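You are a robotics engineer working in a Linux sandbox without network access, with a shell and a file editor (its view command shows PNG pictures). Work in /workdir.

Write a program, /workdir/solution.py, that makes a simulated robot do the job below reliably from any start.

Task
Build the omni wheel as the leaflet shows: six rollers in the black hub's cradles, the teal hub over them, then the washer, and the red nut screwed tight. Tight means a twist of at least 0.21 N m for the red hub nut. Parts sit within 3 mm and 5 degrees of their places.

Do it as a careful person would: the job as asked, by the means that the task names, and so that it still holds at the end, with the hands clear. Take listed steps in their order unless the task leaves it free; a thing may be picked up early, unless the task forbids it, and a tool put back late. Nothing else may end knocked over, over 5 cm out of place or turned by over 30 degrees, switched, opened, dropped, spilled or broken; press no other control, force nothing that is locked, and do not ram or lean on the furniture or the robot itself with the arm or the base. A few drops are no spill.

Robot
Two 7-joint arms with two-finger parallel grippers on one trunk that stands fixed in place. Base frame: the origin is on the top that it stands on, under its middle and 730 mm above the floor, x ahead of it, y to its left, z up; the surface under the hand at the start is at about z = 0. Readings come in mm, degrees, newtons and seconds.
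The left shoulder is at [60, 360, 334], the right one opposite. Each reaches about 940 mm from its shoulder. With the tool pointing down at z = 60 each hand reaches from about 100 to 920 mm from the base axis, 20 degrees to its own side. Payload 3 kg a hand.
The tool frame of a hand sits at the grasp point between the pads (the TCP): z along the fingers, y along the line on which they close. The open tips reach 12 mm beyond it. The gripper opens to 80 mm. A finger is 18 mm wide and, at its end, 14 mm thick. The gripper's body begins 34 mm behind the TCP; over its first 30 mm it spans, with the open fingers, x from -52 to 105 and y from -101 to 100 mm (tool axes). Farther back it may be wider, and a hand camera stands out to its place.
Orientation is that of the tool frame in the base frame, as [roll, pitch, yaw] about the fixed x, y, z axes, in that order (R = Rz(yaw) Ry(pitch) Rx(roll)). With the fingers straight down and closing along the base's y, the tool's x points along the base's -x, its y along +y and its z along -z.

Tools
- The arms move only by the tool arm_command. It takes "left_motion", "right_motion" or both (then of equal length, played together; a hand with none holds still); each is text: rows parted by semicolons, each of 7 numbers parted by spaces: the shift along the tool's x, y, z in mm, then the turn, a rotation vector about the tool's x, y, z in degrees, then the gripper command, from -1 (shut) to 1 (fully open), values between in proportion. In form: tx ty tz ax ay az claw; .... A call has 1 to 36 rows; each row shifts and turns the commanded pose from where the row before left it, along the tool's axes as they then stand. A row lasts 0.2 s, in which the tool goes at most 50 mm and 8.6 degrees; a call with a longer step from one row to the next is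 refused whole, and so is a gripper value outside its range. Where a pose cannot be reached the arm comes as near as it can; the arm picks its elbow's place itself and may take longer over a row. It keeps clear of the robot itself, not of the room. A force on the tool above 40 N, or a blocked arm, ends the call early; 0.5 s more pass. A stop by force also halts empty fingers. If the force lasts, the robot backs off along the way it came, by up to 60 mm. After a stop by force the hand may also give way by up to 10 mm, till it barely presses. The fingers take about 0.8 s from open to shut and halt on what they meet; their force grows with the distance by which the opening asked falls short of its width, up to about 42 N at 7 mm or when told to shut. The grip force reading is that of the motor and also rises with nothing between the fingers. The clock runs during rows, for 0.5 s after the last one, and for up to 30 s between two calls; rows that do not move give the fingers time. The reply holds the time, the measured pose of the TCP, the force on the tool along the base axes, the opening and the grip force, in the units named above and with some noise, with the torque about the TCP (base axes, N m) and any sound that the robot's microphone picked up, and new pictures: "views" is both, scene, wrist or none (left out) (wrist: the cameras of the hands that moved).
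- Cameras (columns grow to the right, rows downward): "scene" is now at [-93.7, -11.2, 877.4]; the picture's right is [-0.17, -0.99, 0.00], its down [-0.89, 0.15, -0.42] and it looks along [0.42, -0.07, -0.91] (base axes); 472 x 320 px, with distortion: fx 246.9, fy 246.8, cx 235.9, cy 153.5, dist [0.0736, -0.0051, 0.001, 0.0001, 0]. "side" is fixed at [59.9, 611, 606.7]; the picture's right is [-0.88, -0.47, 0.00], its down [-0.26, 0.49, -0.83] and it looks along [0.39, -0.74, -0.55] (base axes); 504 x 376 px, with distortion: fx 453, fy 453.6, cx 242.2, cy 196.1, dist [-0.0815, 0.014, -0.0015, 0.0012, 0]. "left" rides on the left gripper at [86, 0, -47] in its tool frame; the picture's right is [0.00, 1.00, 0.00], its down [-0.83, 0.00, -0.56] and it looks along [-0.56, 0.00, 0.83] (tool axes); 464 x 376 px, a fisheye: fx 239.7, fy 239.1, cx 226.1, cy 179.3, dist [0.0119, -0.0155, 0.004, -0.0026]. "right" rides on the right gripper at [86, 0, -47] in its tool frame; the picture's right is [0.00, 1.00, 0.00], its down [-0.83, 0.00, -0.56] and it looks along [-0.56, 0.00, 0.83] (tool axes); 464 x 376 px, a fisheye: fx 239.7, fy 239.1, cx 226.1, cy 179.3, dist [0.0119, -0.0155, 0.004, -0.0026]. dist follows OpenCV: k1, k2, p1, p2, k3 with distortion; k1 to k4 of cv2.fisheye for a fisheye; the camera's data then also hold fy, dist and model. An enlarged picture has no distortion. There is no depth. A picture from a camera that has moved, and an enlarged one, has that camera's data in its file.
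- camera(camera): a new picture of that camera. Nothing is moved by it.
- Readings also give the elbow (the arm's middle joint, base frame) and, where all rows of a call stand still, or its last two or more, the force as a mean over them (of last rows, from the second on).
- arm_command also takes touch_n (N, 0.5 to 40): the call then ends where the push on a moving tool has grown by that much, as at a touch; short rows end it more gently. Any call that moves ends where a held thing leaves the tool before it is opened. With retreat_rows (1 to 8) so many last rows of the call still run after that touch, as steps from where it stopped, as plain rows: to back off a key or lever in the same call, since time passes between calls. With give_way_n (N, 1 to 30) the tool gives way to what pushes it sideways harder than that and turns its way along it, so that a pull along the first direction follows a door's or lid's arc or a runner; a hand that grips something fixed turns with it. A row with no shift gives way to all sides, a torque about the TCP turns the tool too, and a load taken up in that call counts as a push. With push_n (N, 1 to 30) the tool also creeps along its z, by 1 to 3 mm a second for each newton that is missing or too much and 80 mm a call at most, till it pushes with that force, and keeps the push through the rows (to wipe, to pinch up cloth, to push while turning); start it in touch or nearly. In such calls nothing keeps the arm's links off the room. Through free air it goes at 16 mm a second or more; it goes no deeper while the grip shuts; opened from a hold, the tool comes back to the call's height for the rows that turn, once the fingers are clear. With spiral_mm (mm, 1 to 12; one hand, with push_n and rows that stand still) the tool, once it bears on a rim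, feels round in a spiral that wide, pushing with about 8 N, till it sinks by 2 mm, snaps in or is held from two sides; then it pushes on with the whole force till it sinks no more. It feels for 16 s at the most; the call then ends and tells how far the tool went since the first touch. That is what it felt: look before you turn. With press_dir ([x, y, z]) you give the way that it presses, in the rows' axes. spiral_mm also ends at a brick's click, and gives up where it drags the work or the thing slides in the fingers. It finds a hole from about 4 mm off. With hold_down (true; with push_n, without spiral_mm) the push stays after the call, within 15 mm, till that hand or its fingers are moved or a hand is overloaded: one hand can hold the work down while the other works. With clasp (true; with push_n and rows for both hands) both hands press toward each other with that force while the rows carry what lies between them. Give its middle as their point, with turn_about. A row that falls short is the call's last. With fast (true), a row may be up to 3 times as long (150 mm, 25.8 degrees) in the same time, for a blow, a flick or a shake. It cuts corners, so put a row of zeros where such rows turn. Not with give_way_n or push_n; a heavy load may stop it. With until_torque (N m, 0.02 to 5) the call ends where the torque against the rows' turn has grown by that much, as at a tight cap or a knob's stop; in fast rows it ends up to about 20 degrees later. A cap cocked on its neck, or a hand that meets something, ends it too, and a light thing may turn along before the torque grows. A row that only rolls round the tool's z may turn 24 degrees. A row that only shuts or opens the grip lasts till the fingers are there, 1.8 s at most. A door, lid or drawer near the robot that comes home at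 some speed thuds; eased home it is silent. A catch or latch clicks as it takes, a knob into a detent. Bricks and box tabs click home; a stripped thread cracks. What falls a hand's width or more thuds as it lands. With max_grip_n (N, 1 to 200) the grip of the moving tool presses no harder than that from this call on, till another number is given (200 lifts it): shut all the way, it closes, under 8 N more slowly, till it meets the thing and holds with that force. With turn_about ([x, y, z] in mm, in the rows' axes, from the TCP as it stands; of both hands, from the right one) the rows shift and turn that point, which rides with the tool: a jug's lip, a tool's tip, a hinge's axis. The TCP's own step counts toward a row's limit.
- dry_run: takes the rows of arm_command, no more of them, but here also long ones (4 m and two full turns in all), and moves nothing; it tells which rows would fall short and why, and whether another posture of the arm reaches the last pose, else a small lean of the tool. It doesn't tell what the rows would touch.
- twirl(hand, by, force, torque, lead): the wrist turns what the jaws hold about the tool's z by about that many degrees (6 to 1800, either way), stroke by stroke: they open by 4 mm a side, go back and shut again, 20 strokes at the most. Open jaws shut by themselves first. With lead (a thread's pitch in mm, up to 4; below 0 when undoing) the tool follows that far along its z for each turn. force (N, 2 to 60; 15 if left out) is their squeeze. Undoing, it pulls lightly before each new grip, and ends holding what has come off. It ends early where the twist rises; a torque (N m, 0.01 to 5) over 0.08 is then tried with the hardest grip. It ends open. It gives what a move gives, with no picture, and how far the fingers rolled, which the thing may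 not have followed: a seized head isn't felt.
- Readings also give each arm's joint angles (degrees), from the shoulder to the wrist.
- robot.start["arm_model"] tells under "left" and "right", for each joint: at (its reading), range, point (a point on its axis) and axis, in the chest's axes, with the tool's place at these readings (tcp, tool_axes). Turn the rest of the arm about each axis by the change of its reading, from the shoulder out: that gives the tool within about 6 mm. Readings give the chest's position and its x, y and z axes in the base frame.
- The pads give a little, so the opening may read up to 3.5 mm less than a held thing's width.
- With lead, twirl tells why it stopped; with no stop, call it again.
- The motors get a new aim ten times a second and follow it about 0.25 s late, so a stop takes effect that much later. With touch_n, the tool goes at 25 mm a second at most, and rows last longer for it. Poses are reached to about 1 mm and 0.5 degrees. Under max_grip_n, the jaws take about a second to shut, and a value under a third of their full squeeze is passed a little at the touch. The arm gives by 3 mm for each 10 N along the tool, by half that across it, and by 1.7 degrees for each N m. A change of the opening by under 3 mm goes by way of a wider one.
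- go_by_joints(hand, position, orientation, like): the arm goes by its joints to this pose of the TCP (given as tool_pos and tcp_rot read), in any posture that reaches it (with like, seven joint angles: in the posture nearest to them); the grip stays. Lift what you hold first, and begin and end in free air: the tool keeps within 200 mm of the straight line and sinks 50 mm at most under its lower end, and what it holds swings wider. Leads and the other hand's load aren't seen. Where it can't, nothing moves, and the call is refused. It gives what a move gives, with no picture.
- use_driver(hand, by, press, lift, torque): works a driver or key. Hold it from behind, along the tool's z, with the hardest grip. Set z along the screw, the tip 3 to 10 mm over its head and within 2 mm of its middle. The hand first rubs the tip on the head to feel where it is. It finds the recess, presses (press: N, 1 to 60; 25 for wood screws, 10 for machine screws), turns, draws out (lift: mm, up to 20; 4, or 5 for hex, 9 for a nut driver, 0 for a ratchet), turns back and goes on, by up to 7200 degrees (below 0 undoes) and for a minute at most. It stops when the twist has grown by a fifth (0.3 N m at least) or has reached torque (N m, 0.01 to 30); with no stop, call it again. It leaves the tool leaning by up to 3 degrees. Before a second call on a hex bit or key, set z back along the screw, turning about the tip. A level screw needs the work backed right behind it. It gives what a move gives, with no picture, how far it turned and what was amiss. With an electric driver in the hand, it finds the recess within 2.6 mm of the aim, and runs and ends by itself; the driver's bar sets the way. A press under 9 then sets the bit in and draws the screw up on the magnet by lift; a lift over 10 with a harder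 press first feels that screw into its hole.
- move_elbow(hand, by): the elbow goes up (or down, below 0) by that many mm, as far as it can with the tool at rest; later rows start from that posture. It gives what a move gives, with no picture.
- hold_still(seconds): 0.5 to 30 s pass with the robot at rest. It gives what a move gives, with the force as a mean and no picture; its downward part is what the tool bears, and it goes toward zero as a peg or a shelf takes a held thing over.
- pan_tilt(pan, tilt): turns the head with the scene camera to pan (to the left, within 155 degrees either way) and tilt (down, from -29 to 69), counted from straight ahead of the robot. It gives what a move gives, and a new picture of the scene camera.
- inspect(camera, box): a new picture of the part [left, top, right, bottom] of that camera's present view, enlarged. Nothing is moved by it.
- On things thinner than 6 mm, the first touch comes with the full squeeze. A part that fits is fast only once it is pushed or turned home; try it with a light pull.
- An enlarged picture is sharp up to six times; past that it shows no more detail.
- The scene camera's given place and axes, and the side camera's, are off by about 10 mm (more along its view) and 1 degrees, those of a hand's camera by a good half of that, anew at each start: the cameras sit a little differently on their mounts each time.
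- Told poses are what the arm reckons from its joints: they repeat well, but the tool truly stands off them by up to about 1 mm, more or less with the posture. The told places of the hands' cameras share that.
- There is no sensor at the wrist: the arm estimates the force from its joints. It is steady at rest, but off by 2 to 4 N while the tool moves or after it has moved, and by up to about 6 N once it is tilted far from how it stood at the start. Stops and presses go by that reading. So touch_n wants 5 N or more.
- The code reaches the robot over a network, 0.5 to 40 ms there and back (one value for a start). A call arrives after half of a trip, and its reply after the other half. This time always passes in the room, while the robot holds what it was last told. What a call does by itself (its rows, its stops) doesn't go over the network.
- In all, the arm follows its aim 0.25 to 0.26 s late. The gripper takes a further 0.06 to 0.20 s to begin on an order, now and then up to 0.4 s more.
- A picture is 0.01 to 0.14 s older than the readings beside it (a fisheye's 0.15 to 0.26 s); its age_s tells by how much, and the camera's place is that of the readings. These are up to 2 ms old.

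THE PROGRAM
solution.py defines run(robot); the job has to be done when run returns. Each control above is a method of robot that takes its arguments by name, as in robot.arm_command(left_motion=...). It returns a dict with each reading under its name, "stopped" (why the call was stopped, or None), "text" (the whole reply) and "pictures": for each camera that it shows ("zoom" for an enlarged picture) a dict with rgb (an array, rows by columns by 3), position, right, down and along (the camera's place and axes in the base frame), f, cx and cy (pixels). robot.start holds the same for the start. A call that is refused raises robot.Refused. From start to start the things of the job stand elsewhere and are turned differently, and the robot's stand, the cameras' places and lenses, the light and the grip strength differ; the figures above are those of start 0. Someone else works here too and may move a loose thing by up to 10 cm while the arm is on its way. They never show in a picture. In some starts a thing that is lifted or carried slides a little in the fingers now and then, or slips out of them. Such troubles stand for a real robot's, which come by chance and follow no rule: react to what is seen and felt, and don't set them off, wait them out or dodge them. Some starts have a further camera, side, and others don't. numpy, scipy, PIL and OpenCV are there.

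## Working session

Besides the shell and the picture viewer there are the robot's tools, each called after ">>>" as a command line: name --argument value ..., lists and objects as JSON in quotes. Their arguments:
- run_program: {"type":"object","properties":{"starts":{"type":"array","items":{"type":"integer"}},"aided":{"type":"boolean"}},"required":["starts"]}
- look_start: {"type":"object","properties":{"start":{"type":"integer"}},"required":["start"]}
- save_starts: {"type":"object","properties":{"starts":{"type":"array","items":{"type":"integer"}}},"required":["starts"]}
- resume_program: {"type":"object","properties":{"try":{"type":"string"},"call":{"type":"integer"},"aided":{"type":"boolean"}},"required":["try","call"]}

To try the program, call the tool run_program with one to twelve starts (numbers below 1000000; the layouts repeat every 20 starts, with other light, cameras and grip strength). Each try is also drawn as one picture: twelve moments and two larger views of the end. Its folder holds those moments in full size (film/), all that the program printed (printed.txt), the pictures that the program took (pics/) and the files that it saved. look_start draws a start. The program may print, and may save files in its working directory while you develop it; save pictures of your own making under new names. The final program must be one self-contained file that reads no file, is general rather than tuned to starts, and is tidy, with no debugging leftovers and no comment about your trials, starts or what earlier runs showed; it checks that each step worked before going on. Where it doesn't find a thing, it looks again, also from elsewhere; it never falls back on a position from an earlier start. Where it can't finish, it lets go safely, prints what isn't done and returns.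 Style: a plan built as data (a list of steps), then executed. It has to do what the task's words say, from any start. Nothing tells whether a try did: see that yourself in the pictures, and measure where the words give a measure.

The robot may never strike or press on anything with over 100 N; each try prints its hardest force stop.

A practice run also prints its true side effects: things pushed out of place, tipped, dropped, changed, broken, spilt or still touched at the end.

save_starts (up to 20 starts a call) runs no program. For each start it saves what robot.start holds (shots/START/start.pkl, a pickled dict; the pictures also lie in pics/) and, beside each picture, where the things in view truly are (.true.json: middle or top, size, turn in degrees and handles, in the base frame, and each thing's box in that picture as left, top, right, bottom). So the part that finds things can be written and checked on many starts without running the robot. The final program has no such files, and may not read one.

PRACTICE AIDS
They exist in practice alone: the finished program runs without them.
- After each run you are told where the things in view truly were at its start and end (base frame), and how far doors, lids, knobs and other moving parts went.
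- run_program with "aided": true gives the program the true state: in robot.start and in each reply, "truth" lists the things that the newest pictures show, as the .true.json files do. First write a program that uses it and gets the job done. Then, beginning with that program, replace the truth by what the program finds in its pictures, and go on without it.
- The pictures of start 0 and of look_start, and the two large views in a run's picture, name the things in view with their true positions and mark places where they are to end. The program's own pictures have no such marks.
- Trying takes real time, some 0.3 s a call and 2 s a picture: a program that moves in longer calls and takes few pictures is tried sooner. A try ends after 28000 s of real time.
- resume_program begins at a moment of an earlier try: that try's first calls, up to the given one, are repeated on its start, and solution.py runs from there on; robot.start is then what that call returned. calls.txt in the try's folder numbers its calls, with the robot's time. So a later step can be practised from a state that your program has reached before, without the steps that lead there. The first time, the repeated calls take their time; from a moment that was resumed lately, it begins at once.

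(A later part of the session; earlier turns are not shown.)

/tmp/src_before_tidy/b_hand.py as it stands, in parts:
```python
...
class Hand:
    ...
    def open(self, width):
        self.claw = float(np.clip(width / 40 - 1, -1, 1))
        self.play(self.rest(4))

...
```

>>> run_program --starts '[6000,6003,6005,6009,6014]' --aided false

```text
start 6000: the program ran to its end; ended at 941 s after 553 calls; force stops 0; side effects: none; picture: runs/063_start6000/film.png
truly, at the start (base frame, mm): orange roller middle [452.0, -11.0, 10.0], turned 75.0 degrees; orange roller middle [234.0, 137.0, 18.0], turned -9.0 degrees; orange roller middle [325.0, 147.0, 18.0], turned -109.0 degrees; orange roller middle [340.0, -165.0, 18.0], turned -143.0 degrees; orange roller middle [446.0, 65.0, 10.0], turned -102.0 degrees; orange roller middle [248.0, 185.0, 18.0], turned -130.0 degrees; teal upper hub middle [238.0, -215.0, 16.0], turned -8.0 degrees; steel hub washer middle [368.0, -315.0, 19.0], turned -90.0 degrees; red hub nut middle [426.0, -98.0, 12.0], turned -119.0 degrees; orange club t-shirt middle [586.0, -500.0, 39.0], its own corners (two of the hem, then the upper outer ends) [[667.0, -504.0, 6.0], [591.0, -522.0, 5.0], [570.0, -401.0, 5.0], [647.0, -573.0, 7.0]], the middle of its top edge [494.0, -447.0, 6.0], 17% lying open; gray shirt tote middle [595.0, -490.0, 43.0], turned 90.0 degrees; leaflet middle [586.0, -72.0, 133.0], turned -91.0 degrees; black lower hub middle [328.0, -70.0, 31.0], turned -90.0 degrees; omni wheel kit board middle [320.0, -70.0, 12.0], turned -90.0 degrees
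truly, at the end (base frame, mm): orange roller middle [292.0, -51.0, 19.0], turned 59.0 degrees; orange roller middle [329.0, -30.0, 19.0], turned -1.0 degrees; orange roller middle [292.0, -93.0, 19.0], turned 120.0 degrees; orange roller middle [328.0, -114.0, 19.0], turned -180.0 degrees; orange roller middle [364.0, -93.0, 19.0], turned -121.0 degrees; orange roller middle [365.0, -52.0, 19.0], turned -61.0 degrees; teal upper hub middle [328.0, -72.0, 29.0], turned -31.0 degrees; steel hub washer middle [328.0, -73.0, 38.0], turned -91.0 degrees; red hub nut middle [328.0, -72.0, 46.0], turned 139.0 degrees
six rollers in the cradles: the right hand did not arrive (stopped in row 14 (right hand): the held thing left the tool; the commanded pose is now the measured one)
six rollers in the cradles: the fingers met something on the way to the roller
six rollers in the cradles: the fingers did not close on the roller
six rollers in the cradles: the fingers did not close on the roller
red nut on the thread: the left hand did not arrive (stopped in row 6 (left hand): the held thing left the tool; the commanded pose is now the measured one)
The wheel is built and its nut is tight.

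start 6003: the program ran to its end; ended at 780 s after 484 calls; force stops 1, the hardest at 40 N; side effects: none; picture: runs/063_start6003/film.png
truly, at the start (base frame, mm): orange roller middle [368.0, 87.0, 18.0], turned 123.0 degrees; orange roller middle [403.0, -48.0, 10.0], turned -179.0 degrees; orange roller middle [147.0, 138.0, 10.0], turned 166.0 degrees; orange roller middle [400.0, -146.0, 10.0], turned 32.0 degrees; orange roller middle [282.0, 50.0, 18.0], turned -68.0 degrees; orange roller middle [185.0, 38.0, 18.0], turned 164.0 degrees; teal upper hub middle [214.0, -217.0, 18.0], turned -160.0 degrees; steel hub washer middle [318.0, -315.0, 19.0], turned -90.0 degrees; red hub nut middle [138.0, -111.0, 7.0], turned 104.0 degrees; leaflet middle [561.0, -83.0, 133.0], turned -88.0 degrees; orange club t-shirt middle [536.0, -500.0, 39.0], its own corners (two of the hem, then the upper outer ends) [[617.0, -504.0, 6.0], [541.0, -523.0, 5.0], [520.0, -401.0, 5.0], [597.0, -573.0, 7.0]], the middle of its top edge [444.0, -447.0, 6.0], 17% lying open; gray shirt tote middle [545.0, -490.0, 43.0], turned 90.0 degrees; black lower hub middle [278.0, -70.0, 31.0], turned -90.0 degrees; omni wheel kit board middle [270.0, -70.0, 12.0], turned -90.0 degrees
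truly, at the end (base frame, mm): orange roller middle [242.0, -91.0, 19.0], turned 119.0 degrees; orange roller middle [278.0, -112.0, 19.0], turned 179.0 degrees; orange roller middle [243.0, -49.0, 19.0], turned -121.0 degrees; orange roller middle [315.0, -50.0, 19.0], turned -61.0 degrees; orange roller middle [315.0, -92.0, 19.0], turned -121.0 degrees; orange roller middle [279.0, -28.0, 19.0], turned 180.0 degrees; teal upper hub middle [279.0, -70.0, 29.0], turned -151.0 degrees; steel hub washer middle [279.0, -70.0, 38.0], turned -92.0 degrees; red hub nut middle [279.0, -70.0, 46.0], turned 45.0 degrees
nut screwed tight: the left hand did not roll round (stopped in row 5 (left hand): the force on the tool passed its limit at 40 N (the readings are from after the stop); the commanded pose is now the measured one)
The wheel is built and its nut is tight.

start 6005: the program ran to its end; ended at 1728 s after 1208 calls; force stops 0; side effects: none; picture: runs/063_start6005/film.png
truly, at the start (base frame, mm): orange roller middle [413.0, 10.0, 18.0], turned 173.0 degrees; orange roller middle [197.0, 138.0, 10.0], turned 146.0 degrees; orange roller middle [431.0, 79.0, 13.0], turned 176.0 degrees; orange roller middle [257.0, 372.0, 10.0], turned -135.0 degrees; orange roller middle [244.0, 213.0, 18.0], turned 56.0 degrees; orange roller middle [238.0, 83.0, 18.0], turned -171.0 degrees; teal upper hub middle [272.0, -133.0, 19.0], turned 91.0 degrees; steel hub washer middle [368.0, -215.0, 19.0], turned -90.0 degrees; red hub nut middle [451.0, -164.0, 7.0], turned 116.0 degrees; leaflet middle [590.0, 33.0, 133.0], turned -92.0 degrees; orange club t-shirt middle [586.0, -400.0, 39.0], its own corners (two of the hem, then the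 upper outer ends) [[667.0, -405.0, 6.0], [591.0, -423.0, 5.0], [570.0, -302.0, 5.0], [647.0, -473.0, 7.0]], the middle of its top edge [494.0, -347.0, 6.0], 17% lying open; gray shirt tote middle [595.0, -390.0, 43.0], turned 90.0 degrees; black lower hub middle [328.0, 30.0, 31.0], turned -90.0 degrees; omni wheel kit board middle [320.0, 30.0, 12.0], turned -90.0 degrees
truly, at the end (base frame, mm): orange roller middle [364.0, 10.0, 19.0], turned -121.0 degrees; orange roller middle [365.0, 52.0, 19.0], turned 119.0 degrees; orange roller middle [291.0, 11.0, 19.0], turned -61.0 degrees; orange roller middle [328.0, 72.0, 19.0], turned 179.0 degrees; orange roller middle [293.0, 52.0, 19.0], turned 59.0 degrees; orange roller middle [327.0, -11.0, 19.0], turned 179.0 degrees; teal upper hub middle [328.0, 31.0, 29.0], turned 89.0 degrees; steel hub washer middle [328.0, 31.0, 38.0], turned -91.0 degrees; red hub nut middle [328.0, 31.0, 46.0], turned 74.0 degrees
six rollers in the cradles: the left hand did not arrive (stopped in row 7 (left hand): the held thing left the tool; the commanded pose is now the measured one)
six rollers in the cradles: the right hand did not arrive (stopped in row 9 (right hand): the held thing left the tool; the commanded pose is now the measured one)
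six rollers in the cradles: the roller does not sit right
six rollers in the cradles: the roller does not sit right
six rollers in the cradles: the roller does not sit right
six rollers in the cradles: the roller does not sit right
six rollers in the cradles: the roller does not sit right
six rollers in the cradles: the roller does not sit right
six rollers in the cradles: the roller does not sit right
six rollers in the cradles: the roller does not sit right
six rollers in the cradles: the roller does not sit right
six rollers in the cradles: the roller does not sit right
six rollers in the cradles: the roller does not sit right
six rollers in the cradles: the roller does not sit right
six rollers in the cradles: the roller does not sit right
six rollers in the cradles: the roller does not sit right
six rollers in the cradles: the roller does not sit right
six rollers in the cradles: the roller does not sit right
six rollers in the cradles: the roller does not sit right
six rollers in the cradles: the roller does not sit right
six rollers in the cradles: the roller does not sit right
teal hub over the rollers: the teal hub will not go into its place
teal hub over the rollers: the teal hub will not go into its place
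The wheel is built and its nut is tight.

start 6009: the program ran to its end; ended at 839 s after 517 calls; force stops 0; side effects: none; picture: runs/063_start6009/film.png
truly, at the start (base frame, mm): orange roller middle [134.0, 79.0, 18.0], turned -128.0 degrees; orange roller middle [123.0, 253.0, 18.0], turned -45.0 degrees; orange roller middle [195.0, 204.0, 18.0], turned -139.0 degrees; orange roller middle [307.0, 395.0, 10.0], turned -166.0 degrees; orange roller middle [131.0, 180.0, 18.0], turned -31.0 degrees; orange roller middle [331.0, 316.0, 10.0], turned -102.0 degrees; teal upper hub middle [292.0, -56.0, 18.0], turned 104.0 degrees; steel hub washer middle [268.0, -165.0, 19.0], turned -90.0 degrees; red hub nut middle [180.0, -200.0, 15.0], turned -158.0 degrees; leaflet middle [497.0, 49.0, 133.0], turned -89.0 degrees; orange club t-shirt middle [486.0, -350.0, 39.0], its own corners (two of the hem, then the upper outer ends) [[567.0, -355.0, 6.0], [491.0, -373.0, 5.0], [470.0, -252.0, 5.0], [547.0, -423.0, 7.0]], the middle of its top edge [394.0, -297.0, 6.0], 17% lying open; gray shirt tote middle [495.0, -340.0, 43.0], turned 90.0 degrees; black lower hub middle [228.0, 80.0, 31.0], turned -90.0 degrees
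truly, at the end (base frame, mm): orange roller middle [193.0, 101.0, 19.0], turned -121.0 degrees; orange roller middle [192.0, 59.0, 19.0], turned 119.0 degrees; orange roller middle [228.0, 38.0, 19.0], turned 179.0 degrees; orange roller middle [265.0, 59.0, 19.0], turned 59.0 degrees; orange roller middle [229.0, 122.0, 19.0], turned -1.0 degrees; orange roller middle [265.0, 100.0, 19.0], turned -61.0 degrees; teal upper hub middle [228.0, 80.0, 29.0], turned 150.0 degrees; steel hub washer middle [229.0, 80.0, 38.0], turned -93.0 degrees; red hub nut middle [228.0, 80.0, 46.0], turned -7.0 degrees
six rollers in the cradles: the fingers did not close on the roller
six rollers in the cradles: the roller will not go into its place
The wheel is built and its nut is tight.

start 6014: the program ran to its end; ended at 746 s after 475 calls; force stops 0; side effects: none; picture: runs/063_start6014/film.png
truly, at the start (base frame, mm): orange roller middle [297.0, 184.0, 18.0], turned -27.0 degrees; orange roller middle [433.0, 243.0, 10.0], turned 110.0 degrees; orange roller middle [468.0, 329.0, 10.0], turned 79.0 degrees; orange roller middle [203.0, 258.0, 10.0], turned -47.0 degrees; orange roller middle [451.0, 192.0, 10.0], turned -135.0 degrees; orange roller middle [443.0, 27.0, 10.0], turned 79.0 degrees; teal upper hub middle [280.0, -43.0, 19.0], turned -90.0 degrees; steel hub washer middle [368.0, -165.0, 19.0], turned -90.0 degrees; red hub nut middle [241.0, 82.0, 15.0], turned -178.0 degrees; leaflet middle [619.0, 104.0, 133.0], turned -91.0 degrees; orange club t-shirt middle [586.0, -350.0, 39.0], its own corners (two of the hem, then the upper outer ends) [[667.0, -355.0, 6.0], [591.0, -373.0, 5.0], [570.0, -252.0, 5.0], [647.0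, -423.0, 7.0]], the middle of its top edge [494.0, -297.0, 6.0], 17% lying open; gray shirt tote middle [595.0, -340.0, 43.0], turned 90.0 degrees; black lower hub middle [328.0, 80.0, 31.0], turned -90.0 degrees; omni wheel kit board middle [320.0, 80.0, 12.0], turned -90.0 degrees
truly, at the end (base frame, mm): orange roller middle [327.0, 39.0, 19.0], turned -1.0 degrees; orange roller middle [329.0, 122.0, 19.0], turned 179.0 degrees; orange roller middle [364.0, 101.0, 19.0], turned 119.0 degrees; orange roller middle [292.0, 61.0, 19.0], turned -61.0 degrees; orange roller middle [364.0, 59.0, 19.0], turned -121.0 degrees; orange roller middle [293.0, 102.0, 19.0], turned 59.0 degrees; teal upper hub middle [328.0, 80.0, 29.0], turned -91.0 degrees; steel hub washer middle [328.0, 80.0, 38.0], turned -98.0 degrees; red hub nut middle [328.0, 80.0, 46.0], turned 140.0 degrees
The wheel is built and its nut is tight.
```

```bash
cd /workdir && md5sum solution.py dev/final_v5.py && ls runs/063_start6005/ && ls runs/063_start6005/film | head -20 && ls runs/063_start6005/pics | wc -l && ls runs/063_start6005/pics | grep zoom | sed -n '60,200p' | tr '\n' ' ' | cut -c1-1500
```

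```text
132b3835b3f4067e182e3cc7ab865fce  solution.py
132b3835b3f4067e182e3cc7ab865fce  dev/final_v5.py
calls.txt
film
film.png
pics
printed.txt
solution.py
00_0s.png
01_54s.png
02_102s.png
03_160s.png
04_258s.png
05_410s.png
06_634s.png
07_786s.png
08_970s.png
09_1194s.png
10_1472s.png
11_1728s.png
712
1018_zoom.png 1019_zoom.json 1019_zoom.png 1023_zoom.json 1023_zoom.png 1024_zoom.json 1024_zoom.png 1028_zoom.json 1028_zoom.png 1029_zoom.json 1029_zoom.png 1034_zoom.json 1034_zoom.png 1035_zoom.json 1035_zoom.png 1039_zoom.json 1039_zoom.png 1040_zoom.json 1040_zoom.png 1044_zoom.json 1044_zoom.png 1045_zoom.json 1045_zoom.png 1049_zoom.json 1049_zoom.png 104_zoom.json 104_zoom.png 1050_zoom.json 1050_zoom.png 1054_zoom.json 1054_zoom.png 1055_zoom.json 1055_zoom.png 1058_zoom.json 1058_zoom.png 1067_zoom.json 1067_zoom.png 1069_zoom.json 1069_zoom.png 106_zoom.json 106_zoom.png 1073_zoom.json 1073_zoom.png 1079_zoom.json 1079_zoom.png 1082_zoom.json 1082_zoom.png 1083_zoom.json 1083_zoom.png 1087_zoom.json 1087_zoom.png 1088_zoom.json 1088_zoom.png 1092_zoom.json 1092_zoom.png 1093_zoom.json 1093_zoom.png 1098_zoom.json 1098_zoom.png 1103_zoom.json 1103_zoom.png 1105_zoom.json 1105_zoom.png 1109_zoom.json 1109_zoom.png 110_zoom.json 110_zoom.png 1114_zoom.json 1114_zoom.png 1117_zoom.json 1117_zoom.png 1118_zoom.json 1118_zoom.png 1124_zoom.json 1124_zoom.png 1129_zoom.json 1129_zoom.png 1131_zoom.json 1131_zoom.png 1135_zoom.json 1135_zoom.png 1140_zoom.json 1140_zoom.png 1143_zoom.json 1143_zoom.png 1144_zoom.json 1144_zoom.png 114_zoom.json 114_zoom.png 1150_zoom.json 1150_zoom.png 1154_zoom.json 1154_zoom.png 1155_zoom.json 1155_zoom.png 120_zoom.json 120_zoom.png 1265_zoom.json 1265_zoom.png 126_zoom.json 126_zoom.png 1271_zoom.json 1271_zoom.png 127_zoom.json 127_z
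```

View /workdir/runs/063_start6005/film.png

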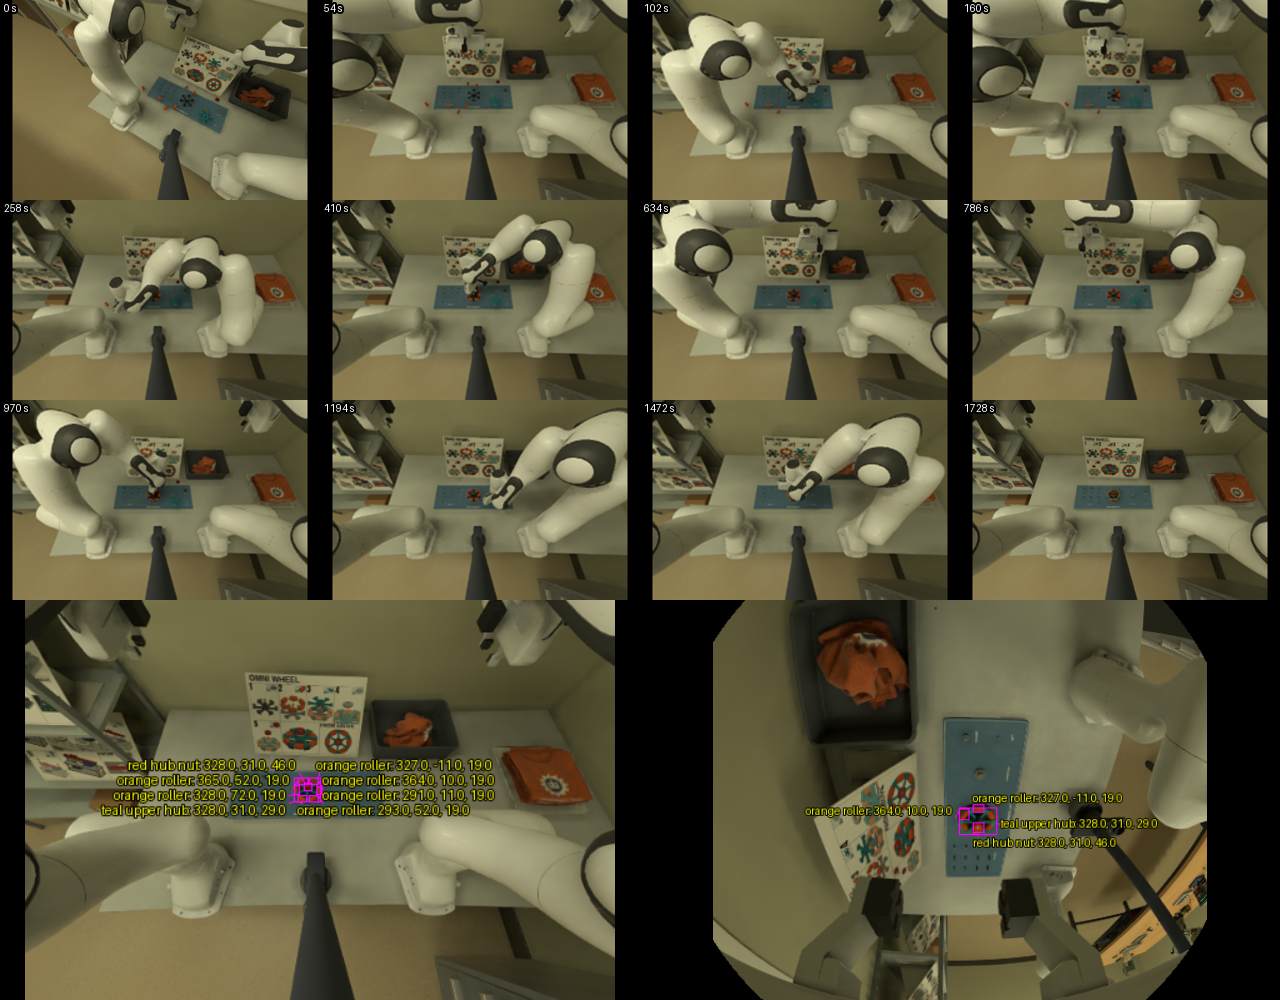

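View /workdir/runs/063_start6000/film.png

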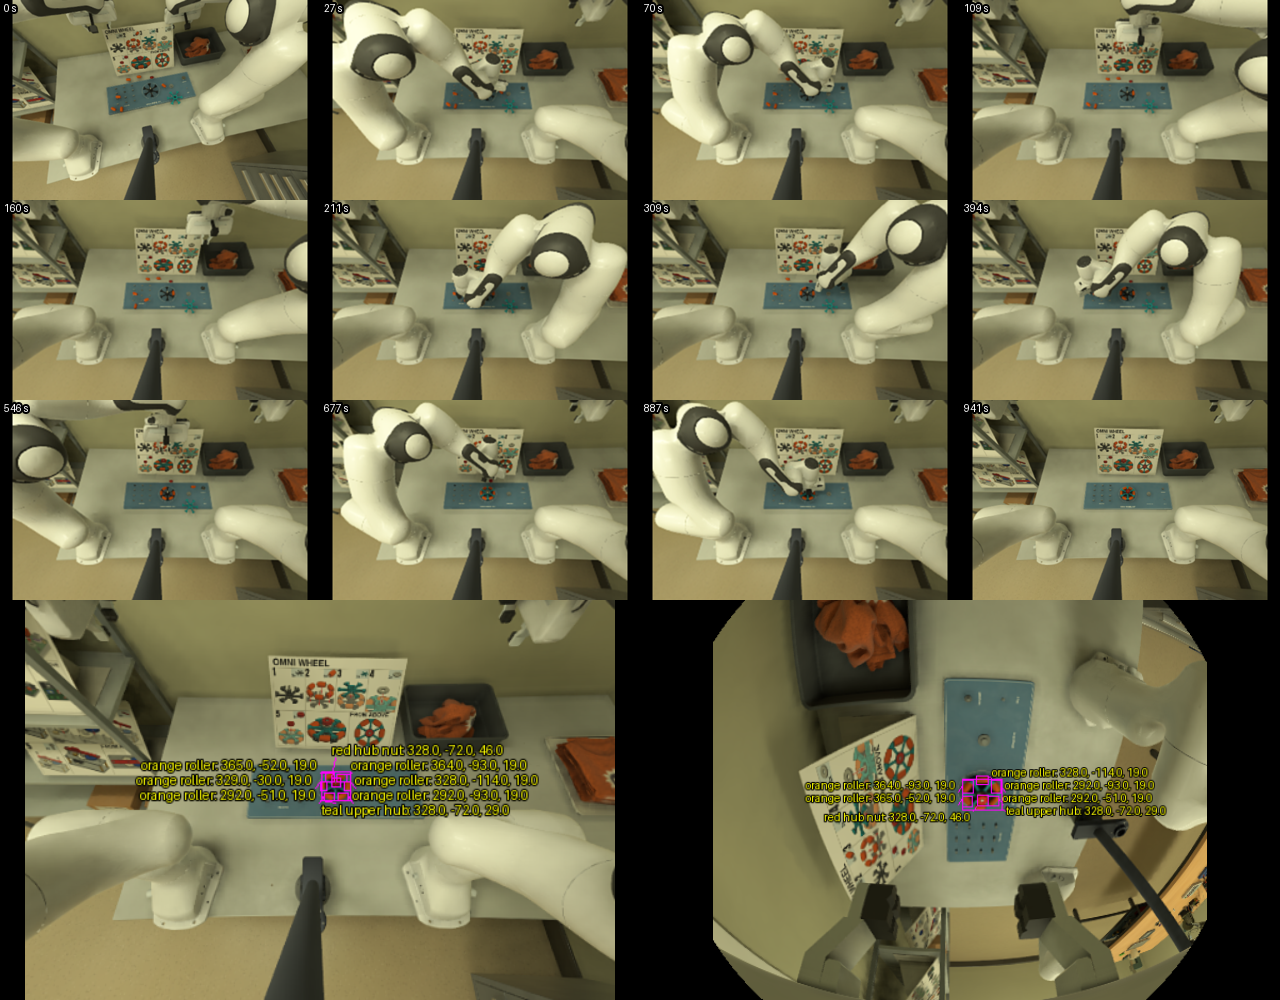

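```bash
cd /workdir && python - <<'E'
import glob,re,os
from PIL import Image,ImageDraw
fs=sorted(glob.glob('runs/063_start6005/pics/*_zoom.png'),key=lambda f:int(os.path.basename(f).split('_')[0]))
ns=[int(os.path.basename(f).split('_')[0]) for f in fs]
print(len(fs),ns[0],ns[-1])
sel=[f for f,n in zip(fs,ns) if 400<=n<=560][:30]
W=Image.new('RGB',(6*240,5*200))
for i,f in enumerate(sel):
    im=Image.open(f).convert('RGB');im.thumbnail((240,200));ImageDraw.Draw(im).text((2,2),os.path.basename(f),fill=(255,255,0));W.paste(im,(i%6*240,i//6*200))
W.save('dev/m6005.png')
E
sed -n '330,470p' runs/063_start6005/calls.txt | awk '{printf "%s:%s:%s  ", $1,$2,substr($4,1,7)}'
```

```text
316 15 1271
330:476.1:arm_com  331:476.1:inspect  332:478.2:arm_com  333:478.3:dry_run  334:481.0:arm_com  335:481.1:inspect  336:482.8:arm_com  337:485.4:arm_com  338:487.3:arm_com  339:489.1:arm_com  340:489.1:inspect  341:489.4:dry_run  342:490.5:arm_com  343:490.5:inspect  344:490.7:inspect  345:492.4:arm_com  346:494.2:arm_com  347:495.9:arm_com  348:496.0:inspect  349:496.1:inspect  350:497.8:arm_com  351:500.5:arm_com  352:502.1:arm_com  353:504.0:arm_com  354:504.0:inspect  355:504.2:dry_run  356:508.2:arm_com  357:509.5:go_by_j  358:510.5:arm_com  359:510.5:inspect  360:510.6:camera  361:510.8:dry_run  362:514.5:arm_com  363:514.5:inspect  364:516.5:arm_com  365:516.6:dry_run  366:517.9:arm_com  367:518.0:inspect  368:519.6:arm_com  369:522.0:arm_com  370:524.1:arm_com  371:525.9:arm_com  372:525.9:inspect  373:526.1:dry_run  374:527.2:arm_com  375:527.2:inspect  376:527.4:inspect  377:529.0:arm_com  378:531.8:arm_com  379:533.8:arm_com  380:533.8:inspect  381:534.0:inspect  382:535.6:arm_com  383:538.3:arm_com  384:539.9:arm_com  385:541.8:arm_com  386:541.8:inspect  387:542.0:dry_run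  388:546.0:arm_com  389:549.7:go_by_j  390:550.6:arm_com  391:554.2:go_by_j  392:555.1:arm_com  393:555.2:inspect  394:555.3:camera  395:555.4:inspect  396:555.8:dry_run  397:559.5:arm_com  398:559.5:inspect  399:561.5:arm_com  400:561.5:dry_run  401:566.1:arm_com  402:566.1:inspect  403:567.8:arm_com  404:569.6:arm_com  405:571.9:arm_com  406:574.0:arm_com  407:575.8:arm_com  408:575.8:inspect  409:576.1:dry_run  410:577.2:arm_com  411:577.2:inspect  412:577.4:inspect  413:579.0:arm_com  414:581.7:arm_com  415:583.5:arm_com  416:585.4:arm_com  417:585.5:inspect  418:585.6:dry_run  419:590.6:arm_com  420:591.7:go_by_j  421:592.6:arm_com  422:592.7:inspect  423:592.8:camera  424:592.9:inspect  425:593.3:dry_run  426:597.6:arm_com  427:597.7:inspect  428:599.7:arm_com  429:599.7:dry_run  430:604.3:arm_com  431:604.3:inspect  432:606.1:arm_com  433:608.7:arm_com  434:610.8:arm_com  435:612.6:arm_com  436:612.6:inspect  437:612.8:dry_run  438:613.9:arm_com  439:613.9:inspect  440:614.1:inspect  441:615.7:arm_com  442:618.3:arm_com  443:620.3:arm_com  444:620.3:inspect  445:620.5:inspect  446:622.1:arm_com  447:624.7:arm_com  448:627.2:arm_com  449:629.1:arm_com  450:629.2:inspect  451:629.3:dry_run  452:634.0:arm_com  453:635.4:go_by_j  454:636.4:arm_com  455:636.4:inspect  456:636.5:camera  457:636.7:inspect  458:637.1:dry_run  459:641.1:arm_com  460:641.1:inspect  461:643.1:arm_com  462:643.3:dry_run  463:647.8:arm_com  464:647.9:inspect  465:649.8:arm_com  466:652.4:arm_com  467:654.5:arm_com  468:656.5:arm_com  469:656.5:inspect  470:656.8:dry_run  
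```

View /workdir/dev/m6005.png

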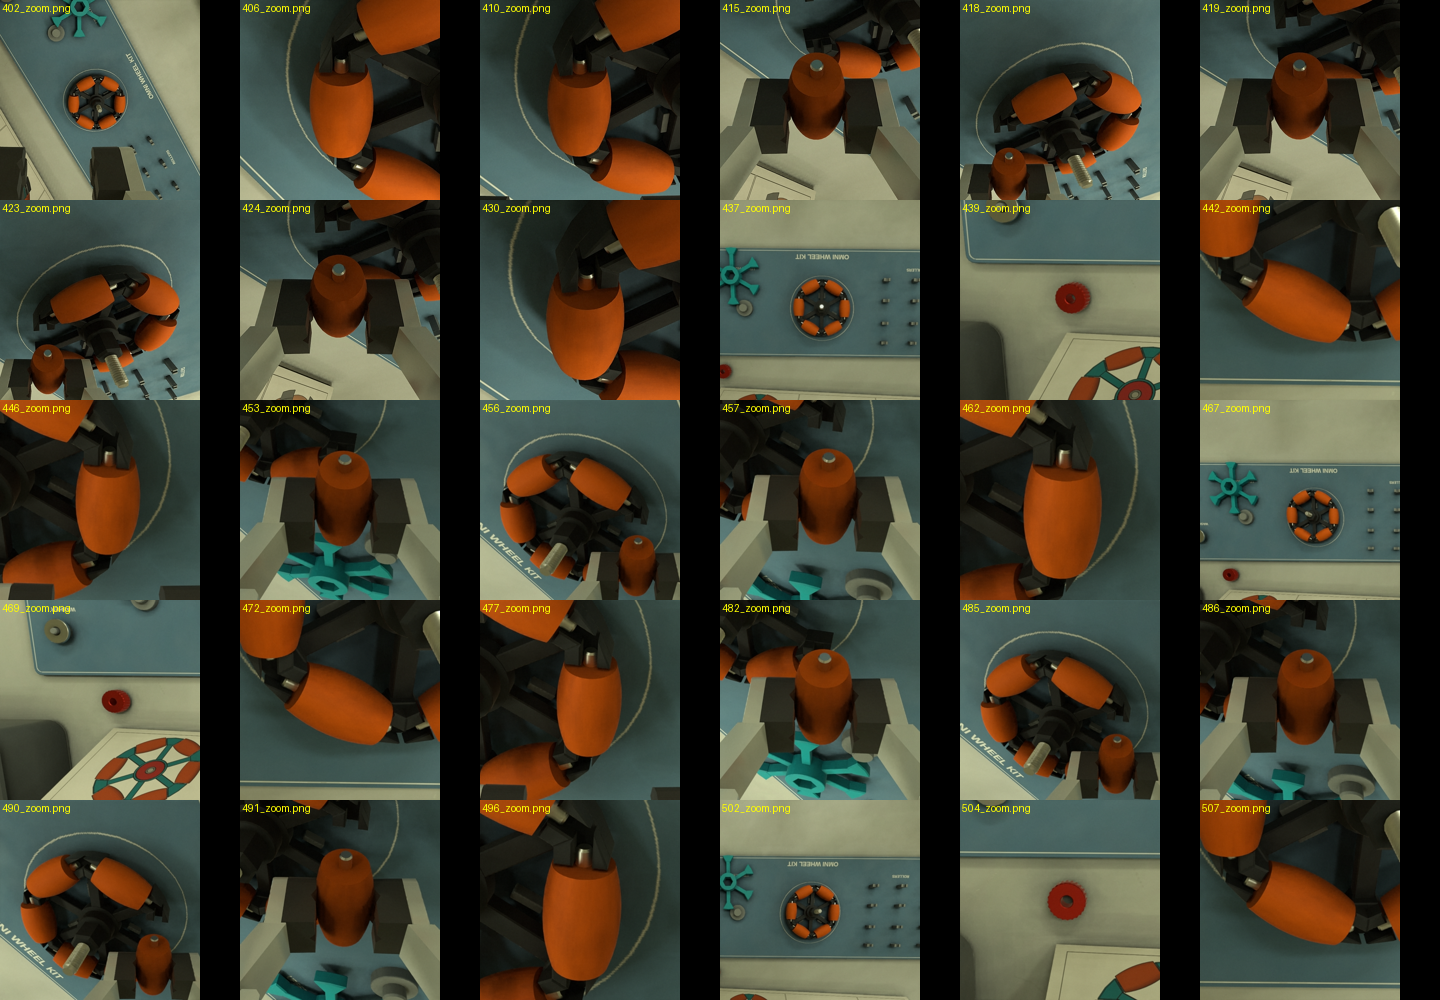

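```bash
cd /workdir && cmp solution.py runs/063_start6005/solution.py && echo same-as-run; grep -nE "open\(|pickle|imwrite|\.save\(|truth|debug|TODO|trial|start [0-9]" solution.py; grep -nE "^(import|from) " solution.py; grep -n "print(" solution.py; grep -c "does not sit right" runs/063_start6005/printed.txt; grep -c "held thing left" runs/062_start*/printed.txt runs/063_start*/printed.txt
```

```text
same-as-run
702:        trials = best + step * block(*[range(-4, 5)] * 3)
703:        placed = np.array([apply(T @ nudge([x, y, 0, 0, 0, yaw]), marks) for x, y, yaw in trials])
705:        best, match = trials[scores.argmax()], scores.max()
7:import contextlib
8:import functools
9:import itertools
10:import math
11:from collections import Counter, namedtuple
13:import cv2
14:import numpy as np
15:from scipy.ndimage import map_coordinates
16:from scipy.optimize import least_squares, minimize
17:from scipy.spatial.transform import Rotation
1968:            print('The wheel is built and its nut is tight.')
1978:            print(f'{step.what}: {trouble}')
1985:    print('Not done:', '; '.join(step.what for step in plan[plan.index(step):-1]) or step.what)
19
runs/062_start5006/printed.txt:1
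runs/062_start5010/printed.txt:0
runs/062_start5012/printed.txt:0
runs/062_start5015/printed.txt:0
runs/062_start5017/printed.txt:2
runs/063_start6000/printed.txt:2
runs/063_start6003/printed.txt:0
runs/063_start6005/printed.txt:2
runs/063_start6009/printed.txt:0
runs/063_start6014/printed.txt:0
```

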